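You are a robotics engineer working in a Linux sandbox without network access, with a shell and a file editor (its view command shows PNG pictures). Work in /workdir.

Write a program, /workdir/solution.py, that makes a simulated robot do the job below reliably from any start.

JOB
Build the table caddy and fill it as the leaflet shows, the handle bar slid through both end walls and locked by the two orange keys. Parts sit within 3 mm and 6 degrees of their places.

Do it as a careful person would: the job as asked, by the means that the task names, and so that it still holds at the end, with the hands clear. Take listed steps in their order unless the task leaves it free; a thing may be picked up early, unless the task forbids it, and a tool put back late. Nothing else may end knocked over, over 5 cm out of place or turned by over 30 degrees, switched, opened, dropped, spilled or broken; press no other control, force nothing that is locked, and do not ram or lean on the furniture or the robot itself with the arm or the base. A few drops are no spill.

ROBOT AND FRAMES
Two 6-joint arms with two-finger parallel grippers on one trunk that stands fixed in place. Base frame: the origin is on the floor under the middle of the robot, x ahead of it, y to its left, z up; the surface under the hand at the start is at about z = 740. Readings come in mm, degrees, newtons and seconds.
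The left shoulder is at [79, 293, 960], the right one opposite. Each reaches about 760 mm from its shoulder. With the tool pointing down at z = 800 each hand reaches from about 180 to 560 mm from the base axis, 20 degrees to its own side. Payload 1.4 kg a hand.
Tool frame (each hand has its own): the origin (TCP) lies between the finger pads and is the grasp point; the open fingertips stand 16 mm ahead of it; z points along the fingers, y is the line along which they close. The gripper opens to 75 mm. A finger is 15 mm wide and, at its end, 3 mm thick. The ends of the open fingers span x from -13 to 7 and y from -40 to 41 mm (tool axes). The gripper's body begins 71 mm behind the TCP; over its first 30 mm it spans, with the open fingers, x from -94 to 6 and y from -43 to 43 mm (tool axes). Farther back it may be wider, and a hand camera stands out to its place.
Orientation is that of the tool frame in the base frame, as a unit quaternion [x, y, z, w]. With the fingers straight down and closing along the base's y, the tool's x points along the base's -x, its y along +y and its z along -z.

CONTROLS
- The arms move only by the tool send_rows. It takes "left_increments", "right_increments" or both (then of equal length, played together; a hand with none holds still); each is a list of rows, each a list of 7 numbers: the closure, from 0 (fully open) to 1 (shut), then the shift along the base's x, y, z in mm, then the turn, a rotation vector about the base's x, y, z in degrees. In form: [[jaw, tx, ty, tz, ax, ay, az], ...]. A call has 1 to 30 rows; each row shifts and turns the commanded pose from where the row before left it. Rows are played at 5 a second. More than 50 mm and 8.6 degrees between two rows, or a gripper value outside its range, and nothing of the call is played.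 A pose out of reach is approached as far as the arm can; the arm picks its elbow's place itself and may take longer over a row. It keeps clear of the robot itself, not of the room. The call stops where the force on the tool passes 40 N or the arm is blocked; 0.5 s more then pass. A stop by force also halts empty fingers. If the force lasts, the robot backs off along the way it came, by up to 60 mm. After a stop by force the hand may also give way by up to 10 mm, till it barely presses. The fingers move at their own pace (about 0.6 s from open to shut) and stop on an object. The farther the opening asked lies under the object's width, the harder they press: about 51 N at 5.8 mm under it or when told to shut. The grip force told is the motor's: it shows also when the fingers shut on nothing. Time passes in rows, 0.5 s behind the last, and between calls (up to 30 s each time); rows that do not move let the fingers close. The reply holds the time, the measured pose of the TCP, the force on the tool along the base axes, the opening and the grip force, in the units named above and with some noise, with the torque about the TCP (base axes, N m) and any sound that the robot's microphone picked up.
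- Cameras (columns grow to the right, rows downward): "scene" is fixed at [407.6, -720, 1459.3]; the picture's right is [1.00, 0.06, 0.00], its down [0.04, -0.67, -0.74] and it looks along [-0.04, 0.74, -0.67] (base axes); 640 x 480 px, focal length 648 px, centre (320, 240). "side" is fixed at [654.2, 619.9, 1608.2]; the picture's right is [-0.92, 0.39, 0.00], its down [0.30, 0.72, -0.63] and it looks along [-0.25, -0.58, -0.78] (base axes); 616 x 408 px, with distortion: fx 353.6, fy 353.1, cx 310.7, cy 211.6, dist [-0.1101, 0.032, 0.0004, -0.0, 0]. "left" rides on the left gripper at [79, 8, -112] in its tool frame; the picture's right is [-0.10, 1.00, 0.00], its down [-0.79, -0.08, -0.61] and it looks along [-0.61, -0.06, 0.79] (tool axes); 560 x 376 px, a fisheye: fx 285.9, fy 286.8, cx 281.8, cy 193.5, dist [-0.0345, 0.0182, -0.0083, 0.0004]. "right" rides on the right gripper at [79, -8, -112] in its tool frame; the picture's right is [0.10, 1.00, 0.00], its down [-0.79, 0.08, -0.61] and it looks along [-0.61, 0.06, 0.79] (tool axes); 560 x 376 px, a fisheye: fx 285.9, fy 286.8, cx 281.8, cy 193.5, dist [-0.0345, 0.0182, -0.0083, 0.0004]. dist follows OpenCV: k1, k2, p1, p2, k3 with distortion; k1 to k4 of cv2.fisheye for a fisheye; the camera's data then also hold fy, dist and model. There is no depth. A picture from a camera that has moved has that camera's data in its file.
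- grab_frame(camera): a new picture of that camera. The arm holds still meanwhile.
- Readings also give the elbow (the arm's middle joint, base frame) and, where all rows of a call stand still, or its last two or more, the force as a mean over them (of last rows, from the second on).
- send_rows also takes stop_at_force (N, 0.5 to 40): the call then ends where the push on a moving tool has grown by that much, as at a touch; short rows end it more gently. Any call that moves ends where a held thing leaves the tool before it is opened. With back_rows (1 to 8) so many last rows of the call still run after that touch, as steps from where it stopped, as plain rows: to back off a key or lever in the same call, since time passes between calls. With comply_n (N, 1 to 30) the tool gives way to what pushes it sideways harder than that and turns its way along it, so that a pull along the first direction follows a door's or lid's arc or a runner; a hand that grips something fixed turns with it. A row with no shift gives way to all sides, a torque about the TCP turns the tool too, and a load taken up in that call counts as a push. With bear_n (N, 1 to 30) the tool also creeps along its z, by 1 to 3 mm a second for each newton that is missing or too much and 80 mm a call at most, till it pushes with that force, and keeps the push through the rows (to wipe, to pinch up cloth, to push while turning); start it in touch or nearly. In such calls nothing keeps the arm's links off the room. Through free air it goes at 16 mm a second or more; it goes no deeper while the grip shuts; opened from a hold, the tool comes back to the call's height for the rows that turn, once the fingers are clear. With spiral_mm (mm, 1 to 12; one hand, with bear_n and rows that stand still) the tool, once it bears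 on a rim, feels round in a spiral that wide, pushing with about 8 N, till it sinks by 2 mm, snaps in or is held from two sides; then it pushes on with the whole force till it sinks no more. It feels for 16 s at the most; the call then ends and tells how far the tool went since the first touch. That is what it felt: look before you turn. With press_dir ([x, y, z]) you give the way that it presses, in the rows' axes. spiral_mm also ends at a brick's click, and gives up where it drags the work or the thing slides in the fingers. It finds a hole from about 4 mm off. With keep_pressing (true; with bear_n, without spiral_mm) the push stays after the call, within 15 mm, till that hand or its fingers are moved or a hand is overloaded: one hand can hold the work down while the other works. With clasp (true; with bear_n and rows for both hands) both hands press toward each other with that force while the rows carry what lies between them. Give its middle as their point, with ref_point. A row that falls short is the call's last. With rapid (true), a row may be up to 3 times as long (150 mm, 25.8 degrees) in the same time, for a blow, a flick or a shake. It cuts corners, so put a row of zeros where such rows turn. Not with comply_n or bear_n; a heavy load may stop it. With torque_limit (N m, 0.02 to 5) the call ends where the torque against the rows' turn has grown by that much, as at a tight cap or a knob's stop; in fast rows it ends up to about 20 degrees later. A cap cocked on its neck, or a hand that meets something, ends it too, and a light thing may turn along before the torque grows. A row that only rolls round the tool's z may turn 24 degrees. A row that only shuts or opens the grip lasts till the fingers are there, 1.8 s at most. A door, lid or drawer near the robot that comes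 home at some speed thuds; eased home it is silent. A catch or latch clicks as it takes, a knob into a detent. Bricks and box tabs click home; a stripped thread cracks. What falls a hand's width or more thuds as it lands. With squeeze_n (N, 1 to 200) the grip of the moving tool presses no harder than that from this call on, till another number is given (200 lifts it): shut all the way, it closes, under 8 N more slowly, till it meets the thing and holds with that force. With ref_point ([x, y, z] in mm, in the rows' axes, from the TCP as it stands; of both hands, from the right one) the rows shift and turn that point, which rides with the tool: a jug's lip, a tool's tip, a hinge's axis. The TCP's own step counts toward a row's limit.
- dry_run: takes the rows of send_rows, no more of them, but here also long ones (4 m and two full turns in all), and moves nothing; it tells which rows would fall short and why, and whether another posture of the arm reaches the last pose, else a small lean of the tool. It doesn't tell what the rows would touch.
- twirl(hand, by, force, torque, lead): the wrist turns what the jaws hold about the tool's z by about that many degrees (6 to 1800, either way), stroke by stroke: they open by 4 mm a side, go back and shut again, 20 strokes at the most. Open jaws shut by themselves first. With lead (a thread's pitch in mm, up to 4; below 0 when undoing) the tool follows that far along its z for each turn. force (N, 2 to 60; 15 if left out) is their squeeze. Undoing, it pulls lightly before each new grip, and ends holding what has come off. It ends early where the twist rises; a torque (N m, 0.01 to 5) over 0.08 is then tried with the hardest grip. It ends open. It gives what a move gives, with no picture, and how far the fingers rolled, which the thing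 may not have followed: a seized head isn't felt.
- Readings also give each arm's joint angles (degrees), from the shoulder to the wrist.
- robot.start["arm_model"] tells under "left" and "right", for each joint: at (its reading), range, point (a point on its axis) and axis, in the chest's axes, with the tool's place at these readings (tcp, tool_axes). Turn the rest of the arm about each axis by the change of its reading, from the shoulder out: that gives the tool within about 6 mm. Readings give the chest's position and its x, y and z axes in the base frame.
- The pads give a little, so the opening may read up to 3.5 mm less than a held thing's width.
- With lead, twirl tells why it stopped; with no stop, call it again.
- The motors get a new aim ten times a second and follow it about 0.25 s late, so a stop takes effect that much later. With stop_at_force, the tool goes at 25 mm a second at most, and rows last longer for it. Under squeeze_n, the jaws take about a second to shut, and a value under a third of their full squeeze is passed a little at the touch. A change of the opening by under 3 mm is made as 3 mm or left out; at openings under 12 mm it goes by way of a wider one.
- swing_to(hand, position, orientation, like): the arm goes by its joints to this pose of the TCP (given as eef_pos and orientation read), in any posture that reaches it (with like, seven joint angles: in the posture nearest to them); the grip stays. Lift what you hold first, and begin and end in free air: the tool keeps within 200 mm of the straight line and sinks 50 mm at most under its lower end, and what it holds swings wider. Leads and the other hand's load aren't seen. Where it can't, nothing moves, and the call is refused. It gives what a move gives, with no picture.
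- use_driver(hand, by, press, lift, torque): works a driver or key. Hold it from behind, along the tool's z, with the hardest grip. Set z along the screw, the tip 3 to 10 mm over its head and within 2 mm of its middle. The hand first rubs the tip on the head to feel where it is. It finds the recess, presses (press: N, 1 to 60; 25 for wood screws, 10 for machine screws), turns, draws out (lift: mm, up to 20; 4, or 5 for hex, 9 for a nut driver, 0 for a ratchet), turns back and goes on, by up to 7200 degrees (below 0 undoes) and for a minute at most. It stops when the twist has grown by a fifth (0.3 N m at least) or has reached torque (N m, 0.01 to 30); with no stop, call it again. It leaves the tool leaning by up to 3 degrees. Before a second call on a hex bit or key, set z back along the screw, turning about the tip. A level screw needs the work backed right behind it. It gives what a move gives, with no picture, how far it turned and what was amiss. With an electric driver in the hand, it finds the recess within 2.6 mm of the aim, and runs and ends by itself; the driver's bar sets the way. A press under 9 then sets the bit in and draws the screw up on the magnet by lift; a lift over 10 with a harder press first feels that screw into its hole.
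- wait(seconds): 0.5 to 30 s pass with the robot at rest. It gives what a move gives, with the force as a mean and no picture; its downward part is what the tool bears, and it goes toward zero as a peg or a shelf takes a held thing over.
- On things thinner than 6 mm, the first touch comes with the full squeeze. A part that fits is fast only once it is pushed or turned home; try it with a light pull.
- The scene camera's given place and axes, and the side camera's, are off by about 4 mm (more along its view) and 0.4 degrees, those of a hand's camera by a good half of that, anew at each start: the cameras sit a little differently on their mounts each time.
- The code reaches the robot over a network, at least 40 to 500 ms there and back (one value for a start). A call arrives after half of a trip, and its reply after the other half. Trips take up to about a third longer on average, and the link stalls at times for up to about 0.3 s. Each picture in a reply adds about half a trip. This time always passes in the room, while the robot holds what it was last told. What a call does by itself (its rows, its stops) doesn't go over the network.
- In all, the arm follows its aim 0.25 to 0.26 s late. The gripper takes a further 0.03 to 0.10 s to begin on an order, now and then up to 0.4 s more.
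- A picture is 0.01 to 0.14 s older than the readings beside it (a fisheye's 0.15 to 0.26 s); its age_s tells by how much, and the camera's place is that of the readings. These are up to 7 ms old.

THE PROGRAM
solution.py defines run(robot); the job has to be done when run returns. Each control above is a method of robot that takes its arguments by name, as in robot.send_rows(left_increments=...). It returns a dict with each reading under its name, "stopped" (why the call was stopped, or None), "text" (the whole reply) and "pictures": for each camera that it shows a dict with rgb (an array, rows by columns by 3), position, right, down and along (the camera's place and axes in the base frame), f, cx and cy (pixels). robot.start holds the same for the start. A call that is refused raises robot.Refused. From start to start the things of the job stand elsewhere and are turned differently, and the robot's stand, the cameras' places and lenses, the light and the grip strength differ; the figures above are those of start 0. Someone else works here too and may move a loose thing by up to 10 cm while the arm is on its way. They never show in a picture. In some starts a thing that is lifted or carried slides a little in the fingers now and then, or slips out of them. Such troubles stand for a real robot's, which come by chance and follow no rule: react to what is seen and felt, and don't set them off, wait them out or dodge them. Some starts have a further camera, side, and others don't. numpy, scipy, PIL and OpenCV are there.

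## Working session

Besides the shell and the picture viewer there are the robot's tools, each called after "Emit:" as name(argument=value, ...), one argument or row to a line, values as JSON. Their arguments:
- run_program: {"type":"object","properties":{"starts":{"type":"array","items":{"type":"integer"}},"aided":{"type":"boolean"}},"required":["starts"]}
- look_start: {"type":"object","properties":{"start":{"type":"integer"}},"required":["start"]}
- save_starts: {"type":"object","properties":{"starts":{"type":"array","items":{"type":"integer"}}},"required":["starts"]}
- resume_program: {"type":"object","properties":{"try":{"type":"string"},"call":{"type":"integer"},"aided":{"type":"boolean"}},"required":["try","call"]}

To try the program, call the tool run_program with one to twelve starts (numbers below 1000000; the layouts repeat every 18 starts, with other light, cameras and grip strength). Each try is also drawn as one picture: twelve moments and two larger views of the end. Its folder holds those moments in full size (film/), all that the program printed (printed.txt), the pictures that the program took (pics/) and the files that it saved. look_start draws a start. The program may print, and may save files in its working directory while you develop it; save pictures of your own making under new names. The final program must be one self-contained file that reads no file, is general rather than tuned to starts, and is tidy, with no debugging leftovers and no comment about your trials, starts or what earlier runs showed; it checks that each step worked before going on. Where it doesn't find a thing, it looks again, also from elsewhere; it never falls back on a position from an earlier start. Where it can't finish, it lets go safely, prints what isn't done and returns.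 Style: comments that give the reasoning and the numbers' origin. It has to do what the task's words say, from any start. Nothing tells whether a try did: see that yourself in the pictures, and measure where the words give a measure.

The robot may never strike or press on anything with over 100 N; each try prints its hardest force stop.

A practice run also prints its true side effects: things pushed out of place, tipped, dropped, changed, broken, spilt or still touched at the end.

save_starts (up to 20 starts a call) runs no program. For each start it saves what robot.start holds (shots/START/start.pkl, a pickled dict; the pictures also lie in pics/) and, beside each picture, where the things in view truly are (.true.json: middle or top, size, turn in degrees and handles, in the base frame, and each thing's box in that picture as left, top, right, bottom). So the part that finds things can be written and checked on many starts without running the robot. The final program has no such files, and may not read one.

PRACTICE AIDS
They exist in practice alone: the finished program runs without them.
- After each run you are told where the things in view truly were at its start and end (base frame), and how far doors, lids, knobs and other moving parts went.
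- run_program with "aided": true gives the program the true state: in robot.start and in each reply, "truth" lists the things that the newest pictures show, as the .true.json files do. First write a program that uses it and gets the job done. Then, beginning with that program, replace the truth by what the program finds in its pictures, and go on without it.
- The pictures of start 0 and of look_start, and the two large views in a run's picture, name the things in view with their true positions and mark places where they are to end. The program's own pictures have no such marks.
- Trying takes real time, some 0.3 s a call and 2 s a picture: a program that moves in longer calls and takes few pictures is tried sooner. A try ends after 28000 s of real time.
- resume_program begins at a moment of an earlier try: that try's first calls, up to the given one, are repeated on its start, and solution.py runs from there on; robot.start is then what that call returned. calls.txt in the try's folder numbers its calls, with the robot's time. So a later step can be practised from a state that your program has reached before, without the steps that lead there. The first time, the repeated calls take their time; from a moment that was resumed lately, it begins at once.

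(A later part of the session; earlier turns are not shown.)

```bash
cd /workdir; cat dev/s60_plan.py dev/s70_shop.py
```

```text
from s50_hand import *
from scipy.sparse.csgraph import dijkstra

# ---------------------------------------------------------------- planning

PAD = np.array([0, 0, 10.0])   # the pads' middle in tool axes
# The robot's own beam and mast, with the room that it keeps from them.
STAND = [(Lump([(x, y, z) for x in xs for y in ys for z in zs]), np.eye(4))
         for xs, ys, zs in (((-100, 165), (-420, 420), (0, 910)), ((-45, 45), (-45, 45), (0, 1700)))]
# The leaflet stands behind the work and leans back by 36 degrees.
BACKDROP = Lump([(x, y, z) for x, z in ((0, 0), (200, 275), (200, 0)) for y in (-700, 900)])

# The table goes on to the right of this kit, with other people's things on it.
NEIGHBOURS = Lump([(x, y, z) for x in (200, 900) for y in (-900, -290) for z in (0, 130)])

# Until the table has been searched, anything as tall as an end wall in its rack may stand anywhere on it.
UNSEEN = Lump([(x, y, z) for x in (200, 800) for y in (-900, 900) for z in (TABLE, TABLE + 145)])


def room_around(centres, radii, bodies, floor=TABLE, far=60.0):
    """The least gap (at most `far`) between the balls of each pose and the bodies or the table."""
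    points, radius = centres.reshape(-1, 3), np.broadcast_to(radii, centres.shape[:2]).ravel()
    gaps = np.minimum(points[:, 2] - floor - radius, far)
    low, high = points - (radius + far)[:, None], points + (radius + far)[:, None]
    for shape, place in bodies:
        frame = place @ shape.axes
        corners = put(frame, shape.corners)
        near = np.flatnonzero(low[:, 2] < corners[:, 2].max())
        near = near[np.all((low[near, :2] < corners.max(0)[:2]) & (high[near, :2] > corners.min(0)[:2]), 1)]
        gaps[near] = np.minimum(gaps[near], shape.distance(put(inv(frame), points[near])) - radius[near])
    return gaps.reshape(centres.shape[:2]).min(1)


def room_at(places, balls, bodies):
    """The least gap between the bodies and a set of balls that is put at each of these poses."""
    places = np.reshape(places, (-1, 4, 4))
    return room_around(np.einsum("nij,bj->nbi", places[:, :3, :3], balls[:, :3]) + places[:, None, :3, 3], balls[:, 3], bodies, -np.inf)


def between(centres, radii, others, their_radii):
    """The least gap between two sets of balls, pose by pose."""
    squares = np.sum(centres ** 2, -1)[..., None] + np.sum(others ** 2, -1)[..., None, :] - 2 * centres @ np.swapaxes(others, -1, -2)
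    return (np.sqrt(np.maximum(squares, 0)) - radii[:, None] - their_radii).min((-2, -1))


def arm_room(hand, q, balls, bodies, partner=None):
    """The least gap between an arm and the bodies, itself and its partner's balls."""
    centres, radii = hand.balls(q, balls)
    gaps = np.minimum(room_around(centres[:, :-1], radii[:-1], bodies + STAND), room_self(centres, radii))
    if partner is not None:   # the robot keeps its arms apart by itself, which would spoil a planned move
        gaps = np.minimum(gaps, between(centres, radii, *partner) - 15)
    return gaps


def room_self(centres, radii):
    big = np.flatnonzero(radii[:-11] > 7)
    return 50 + 5 * between(centres[:, big], radii[big], centres[:, -8:], radii[-8:])   # its own links need no room to spare


def strain(hand, q):
    """Grows as joints near their limits; infinite past them."""
    margin = hand.chain.margin(q)
    return np.where(margin.min(-1) > 2.5, np.sum(np.exp(-np.maximum(margin, 0) / [8, 8, 14, 6, 12, 8]), -1), np.inf)


def shortest(lengths, passable):
    """The nodes after node 0 on the shortest way to node 1. Legs are tested in batches, the most promising first."""
    lengths, tested = lengths.copy(), np.eye(len(lengths), dtype=bool)
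    for turn_count in range(40):
        far, before = dijkstra(np.where(np.isfinite(lengths), lengths, 0), indices=[0, 1], return_predecessors=True)
        if not np.isfinite(far[0, 1]):
            break
        way = [1]
        while way[0]:
            way.insert(0, before[0, way[0]])
        if tested[way[:-1], way[1:]].all():
            return way[1:]
        through = np.where(tested, np.inf, far[0][:, None] + lengths + far[1])
        legs = np.argsort(through, None)[:min(1 + 10 * turn_count, 40)]
        i, j = np.unravel_index(legs[np.isfinite(through.flat[legs])], through.shape)
        tested[i, j] = tested[j, i] = True
        lengths[i, j] = lengths[j, i] = np.where(passable(i, j), lengths[i, j], np.inf)
    return None


def plan_way(hand, start, goal, balls, bodies, partner, rng, upright=None):
    """Corners of a free way in joint space. upright: a direction (tool axes) that has to keep pointing up."""
    def room(q):
        gaps = arm_room(hand, q, balls, bodies, partner)
        return gaps if upright is None else np.where(hand.arm.place(q)[0][:, 2, :3] @ upright > 0.85, gaps, -99)

    ends = np.array([start, goal])
    end_tools, end_room = hand.arm.place(ends)[0], room(ends)

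    def free_of_all(q, wanted):
        # near the two ends the way can be no freer than they are
        away = np.linalg.norm(hand.arm.place(q)[0][:, None, :3, 3] - end_tools[:, :3, 3], axis=2)
        return room(q) > np.minimum(wanted, (end_room - 2 + 0.25 * away).min(1))

    for wanted, count in ((22, 0), (22, 120), (12, 250), (8, 400)):
        shares, reach = np.clip(rng.uniform(-0.6, 1.6, count), 0, 1), rng.uniform(0.15, 1, (count, 1))
        lifted = hand.arm.place(start + shares[:, None] * (goal - start))[0]
        inward = unit((hand.chain.root - lifted[:, :3, 3]) * (1, 1, 0))
        lifted[:, :3, 3] += reach * (rng.uniform(40, 190, (count, 1)) * Z + rng.uniform(-20, 130, (count, 1)) * inward + rng.normal(0, 30, (count, 3)))
        swung = start + shares[:, None] * (goal - start) + reach * rng.normal([0, -18, 8, 0, 0, 0], [14, 12, 12, 12, 10, 10], (count, 6))
        nodes = np.vstack([hand.arm.solve(lifted), swung])
        nodes = nodes[hand.chain.margin(nodes).min(1) > 3]
        nodes = np.vstack([ends, nodes[free_of_all(nodes, wanted + 4)]]) if len(nodes) else ends
        places = hand.arm.place(nodes)[0][:, :3, 3]
        lengths = np.linalg.norm(places[:, None] - places, axis=2) + 3 * np.linalg.norm(nodes[:, None] - nodes, axis=2)
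        crowded = np.r_[0, 0, 60 - np.minimum(room(nodes[2:]), 60)] if len(nodes) > 2 else np.zeros(2)

        def passable(first, second):
            legs = [np.linspace(nodes[i], nodes[j], int(lengths[i, j] / 22) + 3) for i, j in zip(first, second)]
            return np.logical_and.reduceat(free_of_all(np.vstack(legs), wanted), np.cumsum([0] + [len(leg) for leg in legs[:-1]]))

        way = shortest(lengths + 40 + crowded + crowded[:, None], passable)
        if way:
            return list(nodes[way])
    return None


class Part(Frame):
    """A thing to be moved, with the ways to hold it."""

    def __init__(self, belief, name, shape, width, spots, standoff, lift, entry, leans=range(-72, 73, 8), force=200):
        """width: where it is held; spots: (x, y, z, cost) for the pads; standoff: how far back the fingers are clear of it;
        lift: how far up it is clear of its rack; entry: how far from its seat it is clear of the caddy; force: the squeeze."""
        super().__init__(belief, name, shape)
        self.width, self.standoff, self.lift, self.entry, self.force = width, standoff, lift, entry, force
        self.round, self.skin = isinstance(shape, Bottle), skin(shape)
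        self.opening = width + (24 if self.round else 16)
        self.turns = np.array([level(0, 0, 0, yaw) for yaw in range(0, 360, 15 if self.round else 180)])
        self.grips = np.array([pose(spot[:3], rot(Y, lean) @ DOWN) @ pose(-PAD) for spot in spots for lean in leans])
        self.grip_costs = np.array([spot[3] + (lean / 55) ** 2 for spot in spots for lean in leans])
        clear = room_at(self.grips, BODY_BALLS, [(shape, np.eye(4))]) > 2
        self.grips, self.grip_costs = self.grips[clear], self.grip_costs[clear]
        # A sheet out of reach is taken with the hand leaning out of its plane; it straightens as it leaves the rack.
        self.tilts = [0] if width > 6 else [0, 4, -4, 7, -7, 10, -10, 13, -13, 16, -16]

    def way_out(self, grips):
        """The direction in which the part leaves its seat, in its own axes: the bar toward the end that is held, all else upward."""
        return np.sign(grips[..., :1, 3]) * X if self.name == "handle bar" else np.zeros(grips.shape[:-2] + (3,)) + Z

    def balls(self, grip):
        """The hand with this part in it."""
        return np.vstack([hand_balls(self.width), np.c_[put(inv(grip), self.skin[:, :3]), self.skin[:, 3]]])


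def tilted(degrees):
    return pose(PAD, rot(X, degrees)) @ pose(-PAD)


def stations(tools, rise, release):
    """For tool poses at the part: those poses, the ones with the fingers drawn back, and the lifted ones."""
    lifted = tools.copy()
    lifted[..., :3, 3] += rise
    return np.stack([tools, tools @ pose((0, 0, -release)), lifted], -3)


def station_costs(hand, part, tools, rise, bodies, opening, partner=None):
    """What it costs to hold the part with the tool at each of these poses, to come or go, and to lift it."""
    shape, q = tools.shape[:-2], hand.arm.solve(stations(tools, rise, part.standoff).reshape(-1, 3, 4, 4))
    costs = strain(hand, q).max(1)
    fit = np.flatnonzero(np.isfinite(costs))
    if len(fit) and bodies is not None:
        middle = np.concatenate([q[fit], (q[fit, :1] + q[fit, 1:]) / 2], 1)
        gaps = arm_room(hand, middle.reshape(-1, 6), hand_balls(opening), bodies, partner).reshape(len(fit), -1).min(1)
        costs[fit] += np.where(gaps > 1.5, 2 * np.exp(-np.maximum(gaps, 0) / 5), np.inf)
    return costs.reshape(shape)


def pick_costs(hand, part, place, bodies):
    """For each of the part's grips: the least cost of taking it from `place`, and the tool's pose on the part for that."""
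    costs, tools = np.full(len(part.grips), np.inf), part.grips.copy()
    for tilt in part.tilts:
        todo = np.flatnonzero(costs > abs(tilt) / 2)
        if len(todo) == 0 or np.min(costs) < abs(tilt) / 2 - 2:
            break
        options = part.turns @ (part.grips[todo] @ tilted(tilt))[:, None]
        tried = station_costs(hand, part, place @ options, part.lift * Z, bodies, part.opening + abs(tilt) / 2) + abs(tilt) / 2
        better = tried.min(1) < costs[todo]
        costs[todo[better]], tools[todo[better]] = tried.min(1)[better], options[np.arange(len(todo)), tried.argmin(1)][better]
    return costs + part.grip_costs, tools


def seat_costs(hand, part, seat, grips, bodies):
    """The cost of putting the part in (at one or many poses) with each grip, for each way round that it fits."""
    seats = seat[..., None, None, :, :] @ part.turns
    rise = (part.entry + 12) * (seats[..., :3, :3] @ part.way_out(grips)[:, None, :, None])[..., 0]
    return station_costs(hand, part, seats @ grips[:, None], rise, bodies, part.width + 8)
from s60_plan import *
import copy

# ---------------------------------------------------------------- the robot at its table

REST = np.array([10.0, -22, 88, 97, 0, 0])   # drawn back and up, out of the other arm's way
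IN_RACK = np.array([0.2, 0.2, 0.05, 0.5, 0.05, 0.1])   # a sheet's play in its slot


def tabbed(belief, name, shape):
    return Part(belief, name, shape, 6, [(0, 0, 21, 0), (-12, 0, 26, 0.3), (12, 0, 26, 0.3)], 42, 22, 9)


def end_wall(belief):
    spots = [(0, 0, 113, 0)] + [(side * x, 0, z, cost) for x, z, cost in ((17, 103, 0.2), (32, 82, 0.6), (48, 58, 1.2)) for side in (1, -1)]
    return Part(belief, "end wall", END_WALL, 6, spots, 48, 24, 80)


def bottle(belief, name, profiles, paint):
    """Bottles are held by their caps, which stay above the walls."""
    (radius, low), (_, high) = profiles[1][:2]
    return Part(belief, name, Bottle(profiles, paint), 2 * radius, [(0, 0, (low + high) / 2 + 1.7, 0)], 40, 15, 48, range(-45, 46, 9), 20)


class Workshop:
    def __init__(self, robot):
        self.robot, self.belief = robot, Belief()
        belief, self.rng = self.belief, self.belief.rng
        self.hands = [Hand(robot, belief, side) for side in ("left", "right")]
        self.cameras = {hand.side: hand.camera for hand in self.hands}
        self.cameras["scene"] = Frame(belief).attach(None, View(robot.start["pictures"]["scene"]).told, np.array([4, 4, 7, 0.4, 0.4, 0.4]))
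        self.left_rack, self.right_rack = Frame(belief, "left rack", LEFT_RACK), Frame(belief, "right rack", RIGHT_RACK)
        self.key_block, self.cradle = Frame(belief, "key block", KEY_BLOCK), Frame(belief, "cradle", CRADLE)
        # The base is pinched between its edge and an outer slot, in which one fingertip then stands 6 mm deep.
        self.base = Part(belief, "base", BASE, 75 - PITCH - 3.15, [(x - 2, 68.7, -0.5, 0) for x in (-28, 28)], 25, 0, 0, (8, 0, -10, -20, -30))
        self.base.opening = 22
        self.walls = [tabbed(belief, "side wall", SIDE_WALL), tabbed(belief, "tabbed divider", DIVIDER), tabbed(belief, "side wall", SIDE_WALL)]
        self.cross = Part(belief, "cross divider", CROSS, 6, [(side * x, 0, 34, x / 60) for x in (15, 22, 29, 36) for side in (1, -1)], 32, 24, 48)
        self.ends = [end_wall(belief), end_wall(belief)]
        self.bottles = [bottle(belief, "salt shaker", SHAKER, WHITE), bottle(belief, "pepper shaker", SHAKER, BLACK),
                        bottle(belief, "sauce bottle", SQUEEZER, RED), bottle(belief, "mustard bottle", SQUEEZER, YELLOW)]
        self.bar = Part(belief, "handle bar", BAR, 16, [(-78, 0, 0.5, 0), (78, 0, 0.5, 0)], 30, 25, 148)
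        self.keys = [Part(belief, "key", KEY, 6, [(0, 0, 20, 0)], 28, 26, 27) for _ in range(2)]
        for sheet, y in zip(self.walls, (-45, 0, 45)):
            sheet.attach(self.left_rack, level(0, y, 0), IN_RACK)
        for sheet, y in zip([self.cross] + self.ends, (-45, 0, 45)):
            sheet.attach(self.right_rack, level(0, y, -12), IN_RACK)
        for key, y in zip(self.keys, (-22, 22)):
            key.attach(self.key_block, level(0, y, 0), IN_RACK)
        self.things = [self.left_rack, self.right_rack, self.key_block, self.cradle, self.base, *self.walls, self.cross,
                       *self.ends, *self.bottles, self.bar, *self.keys]

    def partner(self, hand):
        return self.hands[hand is self.hands[0]]

    def bodies(self, but=()):
        return [(thing.shape, thing.pose()) for thing in self.things if thing.known() and thing not in but]

    def obstacles(self, but=(), reach=0.0):
        """The leaflet stands just behind the racks, except where a thing to be reached shows that it doesn't."""
        if not self.right_rack.known():
            return [(UNSEEN, np.eye(4)), (BACKDROP, pose((560, 0, TABLE)))]
        x, y = self.right_rack.pose()[:2, 3]
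        return self.bodies(but) + [(BACKDROP, pose((max(x + 82, reach + 35), 0, TABLE))), (NEIGHBOURS, pose((0, y, TABLE)))]

    def robot_bodies(self):
        links = [(Balls(centres[0], radii), np.eye(4)) for centres, radii in (hand.balls(hand.q, BODY_BALLS[-3:]) for hand in self.hands)]
        return links + [body for hand in self.hands for body in hand_bodies(hand.pose(), hand.opening)]

    def occluders(self, but):
        return self.bodies(but) + self.robot_bodies()

    def picture(self, name):
        readings = self.robot.wait(seconds=0.5)   # the joints creep for a moment, and the picture is older than the readings
        view = View(self.robot.grab_frame(camera=name)["pictures"][name])
        view.readings, view.camera = readings, self.cameras[name]
        self.recall(view)
        return view

    def recall(self, view):
        """Set the arms' model to the moment of this picture."""
        for hand in self.hands:
            hand.read(view.readings)
        view.pose = view.camera.pose()

    def refine(self, view, things=None):
        """Fit all known things in a picture. Gives each visible thing's support."""
        self.recall(view)
        return self.belief.fit(view, view.camera, [thing for thing in things or self.things if thing.known()], self.occluders)

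    def sight_fingertips(self, hand, view):
        for tip, side in zip(hand.tips, (1, -1)):
            tip.attach(hand.tool, pose((0, side * hand.opening / 2, 0)), np.array([0.1, 0.15, 0.1, 0, 0, 0]))
        return self.belief.settle(view, hand.camera, hand.tips, lambda things: [])

    # ------------------------------------------------ planned moves

    def balls_of(self, hand):
        return hand_balls(hand.opening) if hand.load is None else hand.load.balls(inv(hand.load.local()))

    def swept(self, hand, q=None):
        centres, radii = hand.balls(hand.q if q is None else q, self.balls_of(hand))
        return centres.reshape(-1, 3), np.tile(radii, len(centres))

    def go(self, hand, goal):
        """Travel to these angles along a free way; the other arm draws back if it has to."""
        other, load = self.partner(hand), hand.load
        if hand.chain.margin(goal).min() < 0.5:
            raise Trouble(f"the {hand.side} hand can't reach")
        reach = hand.arm.place(np.array([hand.q, goal]))[0][:, 0, 3].max()
        upright = load.local()[:3, 2] if load is not None and load.round else None
        while True:
            resting = np.abs(other.q - REST).max() < 3
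            if resting or between(*self.swept(hand, goal), *self.swept(other)) > 25:
                way = plan_way(hand, hand.q, goal, self.balls_of(hand), self.obstacles([load], reach), self.swept(other), self.rng, upright)
                if way:
                    return hand.travel(way)
            if resting or goal is REST:
                raise Trouble(f"no free way for the {hand.side} hand")
            self.go(other, REST)

    def viewpoints(self, hand, target, bodies, keep_off, count=5000):
        """Random arm poses that are free and have the target in the clear part of the picture, above the fingertips."""
        rng = self.rng
        off, side = np.radians(rng.uniform(6, 45, count)), np.radians(rng.uniform(-30, 30, count))
        spot = hand.camera.local()[:3, 3] + rng.uniform(180, 340, (count, 1)) * np.c_[
            -np.sin(off) * np.cos(side), np.sin(side), np.cos(off) * np.cos(side)]
        azimuth = np.degrees(np.arctan2(*(target - hand.chain.root)[1::-1]))
        tools = hand.chain.place(rng.uniform([azimuth - 30, 0, 90, 10, -65, -105], [azimuth + 30, 0, 90, 115, 65, 105], (count, 6)))[0]
        tools[:, :3, 3] = target - np.einsum("nij,nj->ni", tools[:, :3, :3], spot)
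        q = hand.arm.solve(tools)
        q = q[hand.chain.margin(q).min(1) > 6]
        big = keep_off[1] > 20
        q = q[arm_room(hand, q, BODY_BALLS[-4:-2], [], (keep_off[0][big], keep_off[1][big])) > 12]   # a quick first sieve
        return q[arm_room(hand, q, hand_balls(hand.opening), bodies, keep_off) > 18]

    def insight(self, hand, tool, held, targets, bodies, spot):
        """What a picture from this tool pose would tell about the held body's pose against the targets, as an inverse covariance."""
        view = copy.copy(hand.lens)
        view.pose = tool @ hand.camera.local()
        edges = view.edges([held] + targets + bodies + hand_bodies(tool, hand.opening), 1 + len(targets))
        rows = np.sum(view.slopes(edges["point"]) * edges["normal"][:, :, None], 1) @ twists(pose(spot))
        return np.linalg.inv(sum(np.linalg.inv(rows[own].T @ rows[own] + 0.02 * np.eye(6)) for own in (edges["body"] == 0, edges["body"] > 0)))

    def watch(self, worker, tools, spot, out, targets):
        """Bring the other hand's camera to where it best shows the worker's load (with the tool at tools[0]) against the targets.

        It keeps clear of the worker at all these tool poses. What counts is the fit at `spot`, across the direction `out`."""
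        hand, load = self.partner(worker), worker.load
        keep_off = self.swept(worker, np.vstack([worker.solve(tools), worker.q]))
        bodies = self.obstacles([load])
        held, seen = (load.shape, tools[0] @ load.local()), [(thing.shape, thing.pose()) for thing in targets]
        rest = self.bodies([load, *targets])
        # seen along its side, a glossy bottle mirrors what lies round it
        known = self.insight(worker, tools[0], held, seen, rest, spot) * (0.02 if load.round else 1) + 0.1 * np.eye(6)
        rest = rest + hand_bodies(tools[0], worker.opening)
        options = self.viewpoints(hand, spot, bodies, keep_off)
        eyes = (hand.arm.place(options)[0] @ hand.camera.local())[:, :3, 3] - spot
        options = options[np.argsort(np.linalg.norm(eyes, axis=1) + 0.5 * eyes[:, 2] + self.rng.uniform(0, 90, len(eyes)))[:28]]
        if arm_room(hand, hand.q, hand_balls(hand.opening), bodies, keep_off)[0] > 7:
            options = np.vstack([options, hand.q])
        weights = np.r_[1 - 0.6 * out ** 2, 0.3 + 0.2 * out ** 2]
        costs = [np.sqrt(weights @ np.diag(np.linalg.inv(known + self.insight(hand, hand.arm.place(q)[0], held, seen, rest, spot))))
                 * (1 if np.array_equal(q, hand.q) else 1.2 + np.abs(q - hand.q).max() / 600) for q in options]
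        for q in options[np.argsort(costs)[:6]]:
            if np.array_equal(q, hand.q):
                return
            way = plan_way(hand, hand.q, q, hand_balls(hand.opening), bodies, self.swept(worker), self.rng)
            if way:
                return hand.travel(way)
        self.go(hand, REST)
```

```bash
cd /workdir; cat dev/s75_scout.py dev/s80_hold.py
```

```text
from s70_shop import *

# ---------------------------------------------------------------- finding things

# Angles from which the hands' cameras overlook the table between them, the fingers well above all that stands on it.
LOOKOUTS = {"left": [(15, 0, 75, 85, 0, 10), (-30, 5, 72, 83, 0, -20), (-5, -10, 90, 100, 0, 0)],
            "right": [(35, 5, 72, 83, 0, 20), (0, 0, 75, 85, 0, 0), (15, -10, 90, 100, 0, 10)]}


class Scout(Workshop):
    front = AREA[0, 0, 0]   # x of the table's near edge

    def family(self, thing):
        return [thing] + [other for other in self.things if other.parent is thing]

    def searchable(self, name):
        view = self.picture(name)
        view.prepare_search(self.robot_bodies())
        return view

    def overlook(self, hands, jitter):
        """Pictures from the lookouts, each moved at random by up to `jitter` degrees, and from the scene camera."""
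        views = []
        for hand in hands:
            for q in LOOKOUTS[hand.side]:
                self.go(hand, q + jitter * self.rng.uniform(-1, 1, 6) * (1, 0.3, 0.3, 0.6, 1, 2))
                views.append(self.searchable(hand.side))
                self.sight_fingertips(hand, views[-1])
                self.refine(views[-1])
        return views + [self.searchable("scene")]

    def bears_out(self, thing, views, place):
        """Fit a thing with all that stands in it, from a guess made in the first view. Gives the share of its edges found."""
        self.recall(views[0])
        thing.spot(place, flat(5, 4), views[0].camera, place[2, 3])
        found = shown = 0
        for view in views:
            for member, share in self.refine(view, self.family(thing)).items():
                found, shown = found + share * view.shown[member], shown + view.shown[member]
            if found < SEEN * shown:
                break
        return found / (shown + 100)   # a few edges prove little

    def find_plate(self, thing, height, views, allowed):
        """Search for something flat that lies at this height; the likeliest guesses are checked in all pictures."""
        belief, sheets = self.belief, [part for part in self.family(thing)[1:] if not part.round]
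        bodies = [(thing.shape, pose((0, 0, height)))] + [(part.shape, pose((0, 0, height)) @ part.local()) for part in sheets]
        for view in views:
            self.recall(view)
        before = kept = belief.x.copy(), belief.cov.copy(), thing.anchor
        best, tried = 0.4, []
        for _, view, place in stencil_guesses(views, bodies, allowed):
            if best < 0.62 and len(tried) < 6 and not any(np.linalg.norm(gap(place, other)) < 15 for other in tried):
                tried.append(place)
                belief.x, belief.cov = before[0].copy(), before[1].copy()
                share = self.bears_out(thing, sorted(views, key=lambda other: other is not view), shifted(place, height * Z))
                self.note("   guess", thing.name, place[:2, 3], round(yaw_of(place)), round(share, 2))
                if share > best:
                    best, kept = share, (belief.x.copy(), belief.cov.copy(), thing.anchor)
        belief.x, belief.cov, thing.anchor = kept
        if kept is not before and thing is self.base and not sheets:
            self.turn_base(views)
        self.recall(views[-1])
        return kept is not before

    def turn_base(self, views):
        """The bare base is square but for its slots: take the way round at which they fall on dark spots."""
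        slots, wood = np.array([(x, y, 0) for x in (-33, -28, -23, 23, 28, 33) for y in (-PITCH, 0, PITCH)]), np.zeros(2)
        for view in views:
            self.recall(view)
            at = view.pixels([put(self.base.pose() @ level(0, 0, 0, yaw), slots) for yaw in (0, 90)])
            wood += np.sum(view.lookup(view.match, WOOD, at) * view.sees(at).min(0), 1)
        self.note("   slots", wood)
        if wood[0] > wood[1]:
            self.base.attach(None, self.base.pose() @ level(0, 0, 0, 90), flat(3, 1))
            for view in views:
                self.refine(view, [self.base])

    def find_bottle(self, part, views, allowed):
        for view in views:
            self.recall(view)
        others = self.bodies([part])
        middles = np.c_[AREA[allowed], np.full(allowed.sum(), TABLE + 12)]
        allowed = allowed.copy()
        allowed[allowed] = room_around(middles[:, None], np.zeros(1), others) > 11.9
        guesses = bottle_guesses(views, part.shape, allowed, others, 3)
        self.note("   guess", part.name, [(round(score, 2), place[:2, 3]) for score, place in guesses])
        score, place = guesses[0]
        if score < 0.3:
            return False
        part.attach(None, place, flat(3, 0))
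        for view in views:
            self.refine(view, [part])
        return True

    def survey(self):
        """Find everything; what isn't found is looked for again from other places."""
        views = []
        for jitter in (0, 10, 15, 15):
            views = views[-7:] + self.overlook(self.hands, jitter)
            for thing, height in ((self.right_rack, 18), (self.left_rack, 18), (self.key_block, 24), (self.base, 12), (self.bar, 18)):
                if not thing.known():
                    self.find_plate(thing, TABLE + height, views, AREA[..., 0] > self.front)
            if self.bar.known():
                self.cradle.attach(None, self.bar.pose(), EXACT)
            if self.right_rack.known() and self.left_rack.known():
                for view in views:
                    self.recall(view)
                self.front = table_front(views, min(put(place @ shape.axes, shape.corners)[:, 0].min() for shape, place in self.bodies()) + 10)[0]
                for part in self.bottles:
                    if not part.known():
                        self.find_bottle(part, views, (AREA[..., 0] > self.front + 15) & (AREA[..., 0] < self.right_rack.pose()[0, 3] + 200))
            missing = [thing.name for thing in self.things if not thing.known()]
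            if not missing:
                return
        raise Trouble("can't find the " + ", ".join(missing))

    def relocate(self, thing, views):
        """Search round a loose thing's last place: someone may have moved it by up to 10 cm."""
        last = thing.pose()
        allowed = (np.linalg.norm(AREA - last[:2, 3], axis=2) < 135) & (AREA[..., 0] > self.front)
        if thing in self.bottles:
            return self.find_bottle(thing, views, allowed)
        found = self.find_plate(thing, last[2, 3], views, allowed)
        if found and abs(wrap(yaw_of(thing.pose()) - yaw_of(last))) > 90:   # it looks the same both ways round
            thing.attach(None, thing.pose() @ level(0, 0, 0, 180), flat(2, 1))
            self.refine(views[0], self.family(thing))
        return found

    def look(self, hand):
        """Refine all that this hand's camera sees, and follow up what should show but doesn't. Gives each visible thing's support."""
        self.view = view = self.picture(hand.side)
        support = self.refine(view)
        for thing in [self.base] + self.bottles:
            if thing.parent is None and support.get(thing, 1) < SEEN and view.shown[thing] > 30:
                view.prepare_search(self.robot_bodies())
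                if self.relocate(thing, [view, self.searchable("scene")]):
                    support[thing] = 1.0
        return support
from s75_scout import *

# ---------------------------------------------------------------- taking and carrying

IN_HAND = np.array([1.2, 0.3, 1.2, 0.4, 1.2, 0.3])   # between the pads a part can only sit off within their plane
NUDGED = flat(0.5, 0.3)                              # how far a touch may shift the caddy


def squared(part, grip):
    """The pads press a part flat between them: the nearest grip for which that holds."""
    closing = unit(grip[:3, 1] * ((1, 1, 0) if part.round else (0, 1, 0)))
    r, pad = turn(np.cross(grip[:3, 1], closing)) @ grip[:3, :3], put(grip, PAD)
    return pose(pad - (pad @ closing) * closing - r @ PAD, r)


class Seat:
    """Where a part belongs: a pose in the axes of its host, or of the room."""

    def __init__(self, host, local):
        self.host, self.local = host, local

    def pose(self):
        return self.local if self.host is None else self.host.pose() @ self.local

    def offset(self, part):
        """How far a part is from the seat, along and about the seat's axes."""
        return np.concatenate(gap(np.eye(4), inv(self.pose()) @ part.pose()))

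    def tool(self, part, shift):
        """The tool's pose that holds the part this far from the seat."""
        return self.pose() @ pose(shift) @ inv(part.local())


class Handler(Scout):
    def holder(self, part):
        return next((hand for hand in self.hands if hand.load is part), None)

    def seat_costs(self, hand, part, seat, grips):
        return seat_costs(hand, part, seat, grips, self.obstacles([part], seat[0, 3] + 100))

    def choose(self, part, seat):
        """The hand and the tool's pose on the part that suit both taking and seating it."""
        options = []
        for hand in self.hands:
            costs, tools = pick_costs(hand, part, part.pose(), self.obstacles([part], part.pose()[0, 3]))
            fit = np.flatnonzero(np.isfinite(costs))
            if len(fit):
                costs[fit] += self.seat_costs(hand, part, seat, part.grips[fit]).min(1)
            options.append((costs.min(), hand, tools[costs.argmin()]))
        cost, hand, grip = min(options, key=lambda option: option[0])
        if not np.isfinite(cost):
            raise Trouble(f"no way to hold the {part.name}")
        return hand, grip

    def reach_for(self, hand, part, grip):
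        """Bring the open fingers to a part, just clear of it. False if it turns out to be elsewhere."""
        place, tilt = part.pose(), np.degrees(np.arcsin(abs(grip[1, 2]))) if len(part.tilts) > 1 else 0
        self.note(part.name, hand.side, grip[:3, 3], grip[:3, 2])
        hand.open(part.opening + tilt / 2)
        self.go(hand, hand.solve(place @ grip @ pose((0, 0, -part.standoff))))
        # a sheet in its rack is seen edge on, so there the rack has to vouch for it
        if self.look(hand).get(part, 1) < SEEN and part.parent is None and not self.recover(hand, part):
            raise Trouble(f"the {part.name} isn't where it was")
        return np.linalg.norm(gap(place, part.pose())[0]) < 12

    def recover(self, hand, part):
        """A loose part that doesn't show where it should is looked for from farther off."""
        return any(self.relocate(part, self.overlook([hand], jitter)) for jitter in (0, 15))

    def refit(self, view, thing, support, doubts, about=None):
        """Fit a thing again with more and more doubt; a fit is kept only if it is clearly better. Gives the support."""
        for doubt in doubts:
            if support < 0.5:
                before = self.belief.x.copy(), self.belief.cov.copy()
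                thing.loosen(doubt, about)
                again = self.refine(view, self.family(thing)).get(thing, 0)
                self.note("   refit", thing.name, round(support, 2), round(again, 2))
                if again > max(support + 0.2, 0.45):
                    support = again
                else:
                    self.belief.x, self.belief.cov = before
        return support

    def grasp(self, part, seat):
        """Close a hand on a part where it stands. Gives the hand."""
        for _ in range(4):
            hand, grip = self.choose(part, seat.pose())
            if self.reach_for(hand, part, grip):
                break
        else:
            raise Trouble(f"the {part.name} doesn't stay in one place")
        hand.arrive(part.pose() @ grip @ pose((0, 0, -part.standoff)), 2.0)
        hand.glide(part.pose() @ grip)
        place = part.pose()
        self.look(hand)
        if np.linalg.norm(gap(place, part.pose())[0]) > 8:
            raise Trouble(f"the {part.name} was moved")
        hand.arrive(part.pose() @ grip)
        grip = squared(part, inv(part.pose()) @ hand.pose())
        hand.shut(part.force)
        self.note("   shut", hand.opening)
        if not hand.holds(part):
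            raise Trouble(f"missed the {part.name}")
        if part.round:
            grip = level(0, 0, 0, 90 - np.degrees(np.arctan2(grip[1, 1], grip[0, 1]))) @ grip
        hand.load, part.home = part, (part.parent, part.local())
        part.attach(hand.tool, inv(grip), EXACT).loosen(IN_HAND, hand.pose() @ pose(PAD))
        return hand

    def get_clear(self, hand, least=0):
        """Draw a hand straight back, or its load straight out, by at least so far and until it is in free air."""
        load, tool = hand.load, hand.pose()
        if load is None:
            hand.open(max(hand.opening + 8, 14) if hand.closure == 1 else hand.opening)
            way, balls = -tool[:3, 2], hand_balls(hand.opening)
        else:
            way = load.pose()[:3, :3] @ load.way_out(inv(load.local())) if load.pose()[2, 3] > TABLE + 100 else Z
            balls = self.balls_of(hand)[-len(load.skin):]
        tools = np.array([shifted(tool, far * way) for far in np.arange(least, 190, 4)])
        clear = (room_at(tools, balls, self.bodies([load]))[:-1] > 3) | (hand.chain.margin(hand.solve(tools[1:])).min(1) < 1)
        if least or not clear[0]:
            hand.glide(tools[np.argmax(clear)], 4, pressed=True)

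    def fetch(self, part, seat):
        """Have a part in hand, just before its seat. Gives the hand, the seat turned the best way, and the way out of it."""
        hand = self.holder(part)
        if hand is None:
            hand = self.grasp(part, seat)
            self.get_clear(hand, part.lift)
        grip = inv(part.local())
        costs = self.seat_costs(hand, part, seat.pose(), grip[None])[0]
        if not np.isfinite(costs.min()):
            raise Trouble(f"can't reach the {part.name}'s place")
        seat, out = Seat(seat.host, seat.local @ part.turns[costs.argmin()]), part.way_out(grip)
        self.go(hand, hand.solve(seat.tool(part, (part.entry + 12) * out)))
        return hand, seat, out

    def observe(self, hand, seat, out, far, spot=(0, 0, 0)):
        """Bring the other camera up to watch the load go in from this far; spot: where it has to fit, in the seat's axes."""
        part, place = hand.load, seat.pose()
        tools = [seat.tool(part, share * far * out) for share in (1, 0.5, 0)]
        tools = np.array(tools + [tools[-1] @ pose((0, 0, -part.standoff))])
        self.watch(hand, tools, put(place, spot), place[:3, :3] @ out, self.family(self.base))

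    def inspect(self, hand):
        """Look at the load from both hands. It may have slid in the fingers since the last time, which shows from the side."""
        part, pads = hand.load, hand.pose() @ pose(PAD)
        part.loosen(IN_HAND * (0.5, 0.2, 0.5, 0.2, 0.5, 0.2), pads)
        before = part.local()
        support = self.look(self.partner(hand)).get(part, 1)
        if self.view.shown.get(part, 0) > 30:
            self.refit(self.view, part, support, [IN_HAND * (size, 1, size, 1, size, 1) for size in (3, 8)], pads)
        self.look(hand)
        slid = np.concatenate(gap(inv(before) @ pose(PAD), inv(part.local()) @ pose(PAD)))
        if np.abs(slid).max() > 1.5:
            self.note("   SLID", slid)

    def release(self, hand, host, local, doubt):
        """Let go of the load, which is taken to stand at this pose, and draw the fingers back."""
        part = hand.load
        hand.relax()
        hand.load = None
        hand.open(part.width + 8)
        part.attach(host, local, doubt)
        hand.glide(hand.pose() @ pose((0, 0, -part.standoff)), 6)
        self.base.loosen(NUDGED)
```

```bash
cd /workdir; cat dev/s82_site.py dev/s85_build.py
```

```text
from s80_hold import *

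# ---------------------------------------------------------------- a place to work


def levels(spots):
    """The base's poses on the table for rows of x, y and yaw."""
    return np.array([level(x, y, TABLE + 12, yaw) for x, y, yaw in spots])


class Planner(Handler):
    def steps(self):
        """The parts in the leaflet's order, each with its seat in the base's axes."""
        return (list(zip(self.walls, (level(0, y, 0) for y in (-PITCH, 0, PITCH)))) + [(self.cross, level(0, 0, 0, 90))]
                + list(zip(self.bottles, (level(x, y, 0) for y in (-28, 28) for x in (-28, 28))))
                + list(zip(self.ends, (level(x, 0, 0, 90) for x in (PITCH, -PITCH)))) + [(self.bar, level(0, 0, BAR_Z))]
                + list(zip(self.keys, (level(x, 0, BAR_Z + 3, 90) for x in (KEY_X, -KEY_X)))))

    def pick_options(self):
        """For each part, as things will stand at its turn: (hand, grips, their costs) for the best ways to take it."""
        options, gone = {}, [self.base]
        for part, _ in self.steps():
            gone.append(part)
            options[part] = []
            for hand in self.hands:
                costs = pick_costs(hand, part, part.pose(), self.obstacles(gone, part.pose()[0, 3]))[0]
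                best = np.argsort(costs)[:min(16, np.isfinite(costs).sum())]
                if len(best):
                    options[part].append((hand, part.grips[best], costs[best]))
            if not options[part]:
                raise Trouble(f"no way to take the {part.name}")
        return options

    def site_costs(self, sites, options):
        """The arms' strain over the whole job with the base at each of these poses; collisions aren't looked at."""
        total = np.zeros(len(sites))
        for part, seat in self.steps()[::-1]:
            if not part.round:
                fit = np.isfinite(total)
                total[fit] += np.min([(seat_costs(hand, part, sites[fit] @ seat, grips, None).min(2) + costs).min(1, initial=np.inf)
                                      for hand, grips, costs in options[part]], 0)
        return total

    def job_cost(self, site, options, parked):
        """The same for one pose, with all that will be in the way at each step."""
        total, built, gone = 0, [(BASE, site)], [self.base] + parked
        for part, seat in self.steps():
            gone.append(part)
            bodies = self.obstacles(gone, site[0, 3] + 100) + built
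            total += min((seat_costs(hand, part, site @ seat, grips, bodies).min(1) + costs).min() for hand, grips, costs in options[part])
            built.append((part.shape, site @ seat))
            if not np.isfinite(total):
                break
        return total

    def base_room(self, sites, bodies):
        """The gap between the base at these poses and the bodies or the table's edge, over which it may jut by a corner."""
        return np.minimum(room_at(sites, self.base.skin, bodies), sites[:, 0, 3] - self.front - 66)

    def in_the_way(self, sites, margin):
        """For each bottle and pose of the base, whether they are closer than the margin."""
        return np.array([BASE.distance(np.einsum("nji,nj->ni", sites[:, :3, :3], part.pose()[:3, 3] + 6 * Z - sites[:, :3, 3])) < 21 + margin
                         for part in self.bottles])

    def good_sites(self):
        """Poses of the base at which the whole job can be done, best first; None stands for where it is."""
        options, here = self.pick_options(), self.base.pose()
        fixed = self.obstacles([self.base] + self.bottles, here[0, 3] + 110)
        spots = np.stack(np.meshgrid(np.arange(0, 200, 18) + max(self.front + 80, 280), np.arange(-160, 220, 18), np.arange(-90, 90, 15)), -1)
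        sites = np.concatenate([[here], levels(spots.reshape(-1, 3))])
        room = self.base_room(sites, fixed)
        fit = room > np.r_[5, np.full(len(sites) - 1, 12)]
        moved = (np.arange(len(sites)) > 0)[fit]
        sites, blocked = sites[fit], self.in_the_way(sites[fit], 25) & moved
        # moving the base or a bottle has its own risks
        extra = 1.0 * moved + 1.0 * blocked.sum(0) + moved * np.exp(-room[fit] / 15)
        costs, found = self.site_costs(sites, options) + extra, []
        for i in np.argsort(costs)[:min(40, np.isfinite(costs).sum())]:
            if len(found) < 8 or not moved[i]:
                cost = self.job_cost(sites[i], options, [part for part, hit in zip(self.bottles, blocked[:, i]) if hit]) + extra[i]
                self.note("   site", sites[i, :2, 3], round(yaw_of(sites[i])), round(costs[i], 2), round(cost, 2), blocked[:, i].sum(), "" if moved[i] else "here")
                found += [(cost, sites[i] if moved[i] else None)] * int(np.isfinite(cost))
        return [site for _, site in sorted(found, key=lambda entry: entry[0])]

    def plan_slide(self, hand, grip, goal, bodies):
        """Poses, a row apart, through which this grip can drag the base to the goal (x, y, yaw)."""
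        here, balls = self.base.pose(), hand_balls(self.base.width)
        start = np.r_[here[:2, 3], yaw_of(here)]
        scale, end_room = np.array([1, 1, 1.6]), self.base_room(levels([start, goal]), bodies)   # a corner moves 1.6 mm a degree

        def free_of_all(spots):
            sites = levels(spots)
            away = np.linalg.norm((spots[:, None] - [start, goal]) * scale, axis=2)
            free = self.base_room(sites, bodies) > np.minimum(9, (end_room - 0.7 + 0.06 * np.maximum(away - 40, 0)).min(1))
            q = hand.solve(sites @ grip)
            return free & np.isfinite(strain(hand, q)) & (arm_room(hand, q, balls, bodies) > 2)

        for count in (0, 250):
            nodes = start + self.rng.random((count, 1)) * (goal - start) + self.rng.normal(0, (35, 35, 20), (count, 3))
            nodes = np.vstack([start, goal, nodes[free_of_all(nodes)] if count else nodes])
            lengths = np.linalg.norm((nodes[:, None] - nodes) * scale, axis=2)

            def passable(first, second):
                legs = [np.linspace(nodes[i], nodes[j], int(lengths[i, j] / 7) + 3) for i, j in zip(first, second)]
                return np.logical_and.reduceat(free_of_all(np.vstack(legs)), np.cumsum([0] + [len(leg) for leg in legs[:-1]]))

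            way = shortest(lengths + 20, passable)
            if way:
                return levels(np.vstack([np.linspace(nodes[i], nodes[j], int(lengths[i, j] / 7) + 3) for i, j in zip([0] + way, way)]))
        return None

    def plan_move(self, site):
        """The hand, its grip on the base and the base's way to the site; round the bottles, if that can be done."""
        base, here = self.base, self.base.pose()
        grips, own = (base.turns[:, None] @ base.grips).reshape(-1, 4, 4), np.tile(base.grip_costs, 2)
        grips, own = np.concatenate([grips, grips @ pose(r=rot(Z, 180))]), np.r_[own, own + np.tile(4 * base.grip_costs, 2)]
        nearest = wrap(yaw_of(site) - yaw_of(here), 180)
        blocking = [part for part, hit in zip(self.bottles, self.in_the_way(site[None], 25)[:, 0]) if hit]
        for gone in (blocking, self.bottles):
            bodies, options = self.obstacles([base] + gone, here[0, 3] + 110), []
            for spin in (nearest, nearest - 180 * np.sign(nearest)):
                goal = np.r_[site[:2, 3], yaw_of(here) + spin]
                for hand in self.hands:
                    costs = station_costs(hand, base, levels([goal, np.r_[here[:2, 3], yaw_of(here)]])[:, None] @ grips, 0, bodies, base.opening)
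                    options += [(cost, hand, grip, goal) for cost, grip in zip(costs.sum(0) + own + abs(spin) / 90, grips) if np.isfinite(cost)]
            for _, hand, grip, goal in sorted(options, key=lambda option: option[0])[:4]:
                way = self.plan_slide(hand, grip, goal, bodies)
                if way is not None:
                    return hand, grip, way
        return None

    def spare_seats(self, part, busy):
        """Free places on the table for a part, nearest first; busy: poses of the base that have to stay clear."""
        spots = AREA[::4, ::4].reshape(-1, 2)
        middle = (self.left_rack.pose()[:2, 3] + self.right_rack.pose()[:2, 3]) / 2
        spots = spots[(spots[:, 0] > self.front + 40) & (spots[:, 0] < middle[0] + 50) & (np.abs(spots[:, 1] - middle[1]) < 330)]
        corners = put(part.shape.axes, part.shape.corners)
        places = np.array([level(x, y, TABLE - corners[:, 2].min()) for x, y in spots])
        room = np.minimum(room_at(places, part.skin, self.bodies([part])), room_at(places, part.skin, [(BASE, site) for site in busy]) - 10)
        costs = np.linalg.norm(spots - part.pose()[:2, 3], axis=1) - np.minimum(np.linalg.norm(spots - busy[-1][:2, 3], axis=1), 220) * 2 - 4 * room
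        return [Seat(None, places[i]) for i in np.argsort(costs) if room[i] > 30][:60:6]

    def set_aside(self, part, busy):
        """Stand a part on a free place on the table."""
        for seat in self.spare_seats(part, busy):
            try:
                if self.holder(part) is None:
                    self.choose(part, seat.pose())
                elif not np.isfinite(self.seat_costs(self.holder(part), part, seat.pose(), inv(part.local())[None]).min()):
                    continue
            except Trouble:
                continue
            hand, seat, _ = self.fetch(part, seat)
            hand.glide(seat.tool(part, 8 * Z))
            self.look(hand)
            hand.glide(seat.tool(part, -3 * Z), 2, pressed=True)
            return self.release(hand, None, seat.local @ pose(seat.offset(part)[:3] * (1, 1, 0)), flat(1.5, 0))
        raise Trouble(f"no free place for the {part.name}")

    def drag_base(self, hand, grip, way):
        base = self.base
        for _ in range(8):
            hand.arrive(base.pose() @ pose(10 * Z) @ grip)
            self.look(hand)
            hand.arrive(base.pose() @ pose(10 * Z) @ grip, 0.8)
            hand.glide(base.pose() @ pose(-0.7 * Z) @ grip, 3, pressed=True)
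            base.loosen(NUDGED)
            self.note("pinch", gap(grip, inv(base.pose()) @ hand.pose()))
            if gap(grip, inv(base.pose()) @ hand.pose())[0][2] < 2.5:
                break
        else:
            raise Trouble("can't get a finger into the base's slot")
        held = inv(base.pose()) @ hand.pose()
        held = shifted(grip, (held[:3, 3] - grip[:3, 3]) * (1, 0, 1) - 1.6 * np.sign(grip[1, 3]) * Y)   # the fingers draw the web between them
        hand.shut()
        self.note("   shut", hand.opening)
        if hand.holds(base):
            hand.trace(way @ held, pressed=True)
            self.note("   dragged", hand.opening)
        place = hand.pose() @ inv(held)
        hand.relax()
        hand.open(base.width + 2)
        base.attach(None, level(*place[:2, 3], TABLE + 12, yaw_of(place)), flat(3, 3))
        hand.glide(shifted(hand.pose(), 35 * Z), 4)
        if self.look(hand).get(base, 1) < SEEN and not self.recover(hand, base):
            raise Trouble("the base isn't where it was put")

    def place_base(self):
        """Drag the base to where both arms can work on it, unless it lies at such a place. True if it was there."""
        for site in self.good_sites():
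            if site is None:
                return True
            move = self.plan_move(site)
            if move is None:
                continue
            hand, grip, way = move
            self.note("move base", hand.side, grip[:3, 3], grip[:3, 0], way[-1][:2, 3], yaw_of(way[-1]), len(way))
            swept = hand.solve(way[::3] @ grip)
            for part, near, nearer in zip(self.bottles, self.in_the_way(way[-1:], 25), self.in_the_way(way, 4)):
                if near.any() or nearer.any() or arm_room(hand, swept, hand_balls(self.base.opening), [(part.shape, part.pose())]).min() < 2:
                    self.set_aside(part, list(way[::-5][::-1]))
            if self.reach_for(hand, self.base, grip):
                self.drag_base(hand, grip, way)
            return False
        raise Trouble("no place on the table suits the job")
from s82_site import *

# ---------------------------------------------------------------- the job's steps

SEATED = np.array([0.3, 0.3, 0.5, 0.7, 0.2, 0.2])    # a sheet's play in the caddy
SLIDING = np.array([1.5, 0.3, 0.3, 0.5, 0.1, 0.1])   # the bar's in its slots
LEANING = np.array([0, 0, 0, 0.4, 0, 0])             # how far the bar may rock an end wall in its notches


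class Slots:
    """The line through the slots of the two end walls, as a host for the bar."""

    def __init__(self, base, ends):
        self.base, self.ends = base, ends

    def pose(self):
        base = self.base.pose()
        slots = sorted((put(inv(base) @ end.pose(), (0, 0, BAR_Z)) for end in self.ends), key=lambda slot: slot[0])
        return base @ pose(np.mean(slots, 0) * (0, 1, 1), turn(np.cross(X, unit(slots[1] - slots[0]))))


class Builder(Planner):
    def pass_gate(self, hand, seat, out, gate, depth=5):
        """Move the load toward its seat past the distance `gate`, at which it may catch on a rim. out: the way back.

        The arm's friction scatters each try by about as much as the fit forgives, so it draws back and tries again."""
        part = hand.load
        for attempt in range(12):
            aside = self.rng.normal(0, 0.5 * (attempt > 1), 3) * (1 - out ** 2)   # the estimate itself may be a little off
            hand.arrive(seat.tool(part, (gate + 4) * out + aside))
            self.inspect(hand)
            hand.arrive(seat.tool(part, (gate + 4) * out + aside))
            before = seat.offset(part)
            hand.trace([seat.tool(part, far * out + aside) for far in np.linspace(gate + 2, gate - depth, 5)], pressed=True)
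            self.base.loosen(NUDGED)
            self.note("gate", gate, before, seat.offset(part))
            if out[2] > 0 and seat.offset(part)[:3] @ out < gate - depth / 2:   # the table backs the caddy, so the readings tell
                return
            self.base.loosen(flat(2 * abs(out[0]), 0))
            self.inspect(hand)
            self.note("   seen", seat.offset(part))
            if seat.offset(part)[:3] @ out < gate - depth / 2:
                return
        raise Trouble(f"the {part.name} doesn't go in")

    def push_home(self, hand, seat, push=4):
        """Aim below the seat: the arm gives way by a millimetre for each 1.7 N."""
        part = hand.load
        for deeper in (0, 3, 6):
            hand.glide(seat.tool(part, -(push + deeper) * Z), 4, pressed=True)
            self.base.loosen(NUDGED)
            if seat.offset(part)[2] > 0.6:
                self.inspect(hand)
            self.note("home", seat.offset(part))
            if seat.offset(part)[2] < 0.8:
                return
        raise Trouble(f"the {part.name} doesn't go home")

    def check(self, part, seat):
        """Look from both hands whether a part that was let go sits at its place."""
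        for hand in self.hands:
            support = self.look(hand).get(part, 1)
            if self.view.shown.get(part, 0) > 40 and not part.round:
                self.refit(self.view, part, support, [free(2, 1.5), free(5, 4)])
        offset = seat.offset(part)
        self.note("checked", part.name, offset)
        if np.linalg.norm(offset[:3]) > 2.2 or np.linalg.norm(offset[3:]) > 4:   # within what the job allows, less the estimate's error
            raise Trouble(f"the {part.name} doesn't sit at its place")

    def fit_sheet(self, part, seat):
        """Tabs may catch on their slots; notches first on the walls' tops, then on the walls' own notches."""
        gates = [8.5] if part in self.walls else [48, 26]
        hand, seat, out = self.fetch(part, seat)
        self.observe(hand, seat, out, gates[0] + 4)
        if part.entry > gates[0] + 5:
            self.inspect(hand)
        for gate in gates:
            self.pass_gate(hand, seat, out, gate)
        self.push_home(hand, seat)
        self.release(hand, seat.host, seat.local, SEATED)
        self.check(part, seat)

    def fit_bottle(self, part, seat):
        """A bottle has 4 mm of play in its cell, so it is centred again just above the floor."""
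        hand, seat, out = self.fetch(part, seat)
        self.observe(hand, seat, out, 52)
        self.pass_gate(hand, seat, out, 48)
        for _ in range(4):
            hand.arrive(seat.tool(part, 3 * Z))
            self.inspect(hand)
            hand.arrive(seat.tool(part, 3 * Z), 0.8)
            hand.glide(seat.tool(part, -1.5 * Z), 2, pressed=True)
            self.note("down", seat.offset(part))
            if np.linalg.norm(seat.offset(part)[:2]) < 1.2:
                break
        self.release(hand, seat.host, seat.local @ pose(seat.offset(part)[:3] * (1, 1, 0)), flat(0.8, 0))
        self.check(part, seat)

    def rock(self, doubt):
        """The bar has been pushed: the caddy may have slid along, and its end walls may lean."""
        self.base.loosen(doubt)
        for end in self.ends:
            end.loosen(LEANING)

    def fit_bar(self):
        """The bar's tip meets the near wall 148 mm and the far wall 36 mm before home; between, it goes in short stages."""
        part = self.bar
        hand, seat, out = self.fetch(part, Seat(Slots(self.base, self.ends), np.eye(4)))
        for gate, stops in ((148, (135, 105, 75, 48)), (36, (22, 1.5))):
            self.observe(hand, seat, out, gate + 4, (gate - 89) * out)
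            self.inspect(hand)
            self.pass_gate(hand, seat, out, gate, 7.5)   # deep, since a wall that is hit leans away by 2 mm
            for far in stops:
                hand.glide(seat.tool(part, far * out), 4, pressed=True)
                self.rock(flat(2, 1))
                self.inspect(hand)
                self.note("slid", far, seat.offset(part), self.base.pose()[:2, 3])
                if seat.offset(part)[:3] @ out > far + 4:
                    raise Trouble("the handle bar sticks")
        self.release(hand, self.base, inv(self.base.pose()) @ seat.pose() @ pose(seat.offset(part)[:3] * X), SLIDING)
        for hand in self.hands:
            self.look(hand)
        self.note("bar", seat.offset(part), self.spare(1), self.spare(-1))

    def spare(self, side):
        """The gap between the end wall and a key in the bar's hole; side: which end of the bar, in its own axes."""
        bar = self.bar.pose()
        return KEY_X - 6 - max(side * put(inv(bar) @ end.pose(), (0, 0, BAR_Z))[0] for end in self.ends)

    def fit_key(self, part, side):
        """The end wall stands 10 mm above the bar and close by the hole, so the key passes its top a little farther out."""
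        hand, seat, out = self.fetch(part, Seat(self.bar, level(side * KEY_X, 0, 3, 90)))
        self.observe(hand, seat, out, 21)
        self.inspect(hand)
        outward = seat.local[:3, :3].T @ (side * X)
        self.note("spare", self.spare(side), self.spare(-side))
        for height in (32, 22):
            hand.arrive(seat.tool(part, height * Z + max(3.5 - self.spare(side), 0) * outward))
        self.pass_gate(hand, seat, out, 17)
        self.push_home(hand, seat, 2)
        first = not any(key.parent is self.bar for key in self.keys)
        for beyond in (0.5, 1.0, 2.0, 3.0):   # the arm gives way, so each push aims farther
            middle = (inv(self.bar.pose()) @ self.base.pose())[0, 3]
            if first and self.spare(-side) < 1:   # on, until the other hole stands clear of its wall
                self.shift_bar(hand, seat, -side * (max(self.spare(side), 0) + beyond))
            elif not first and abs(middle) > 0.7:   # back to the middle, which sets the walls upright
                self.shift_bar(hand, seat, middle + np.sign(middle) * (beyond - 0.5) / 2)
        self.release(hand, seat.host, seat.local, np.array([0.3, 0.3, 0.5, 2, 2, 2]))
        self.check(part, seat)

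    def shift_bar(self, hand, seat, by):
        """Push the bar along its slots by the key that is in hand."""
        key, bar = hand.load, self.bar
        hand.glide(shifted(seat.tool(key, 0.5 * Z), by * bar.pose()[:3, 0]), 2, pressed=True)
        moved = (inv(bar.pose()) @ key.pose())[0, 3] - seat.local[0, 3]
        bar.attach(self.base, bar.local() @ pose(moved * X), SLIDING)
        self.rock(flat(1, 0.5))
        self.inspect(hand)
        self.note("pushed", round(by, 1), seat.offset(key), bar.local()[:3, 3], round(self.spare(1), 1), round(self.spare(-1), 1))

    def fit(self, part, local):
        if part is self.bar:
            self.fit_bar()
        elif part in self.keys:
            taken = [np.sign(key.local()[0, 3]) for key in self.keys if key is not part and key.parent is self.bar]
            self.fit_key(part, -taken[0] if taken else max((1, -1), key=self.spare))
        elif part.round:
            self.fit_bottle(part, Seat(self.base, local))
        else:
            self.fit_sheet(part, Seat(self.base, local))

    def persist(self, step, *arguments):
        """Do a step; after trouble, get both hands clear and start it afresh."""
        for tries_left in range(4, -1, -1):
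            try:
                return step(*arguments)
            except Trouble as trouble:
                self.note("TROUBLE", trouble)
                if not tries_left:
                    raise
                for hand in self.hands:
                    self.get_clear(hand)

    def build(self):
        self.persist(self.survey)
        self.mark("survey")
        if not any(self.persist(self.place_base) for _ in range(4)):
            raise Trouble("can't bring the base to a good place")
        self.mark("base")
        for part, local in self.steps():
            self.persist(self.fit, part, local)
            self.mark(part.name)
        for hand in self.hands:
            self.persist(self.go, hand, REST)
```

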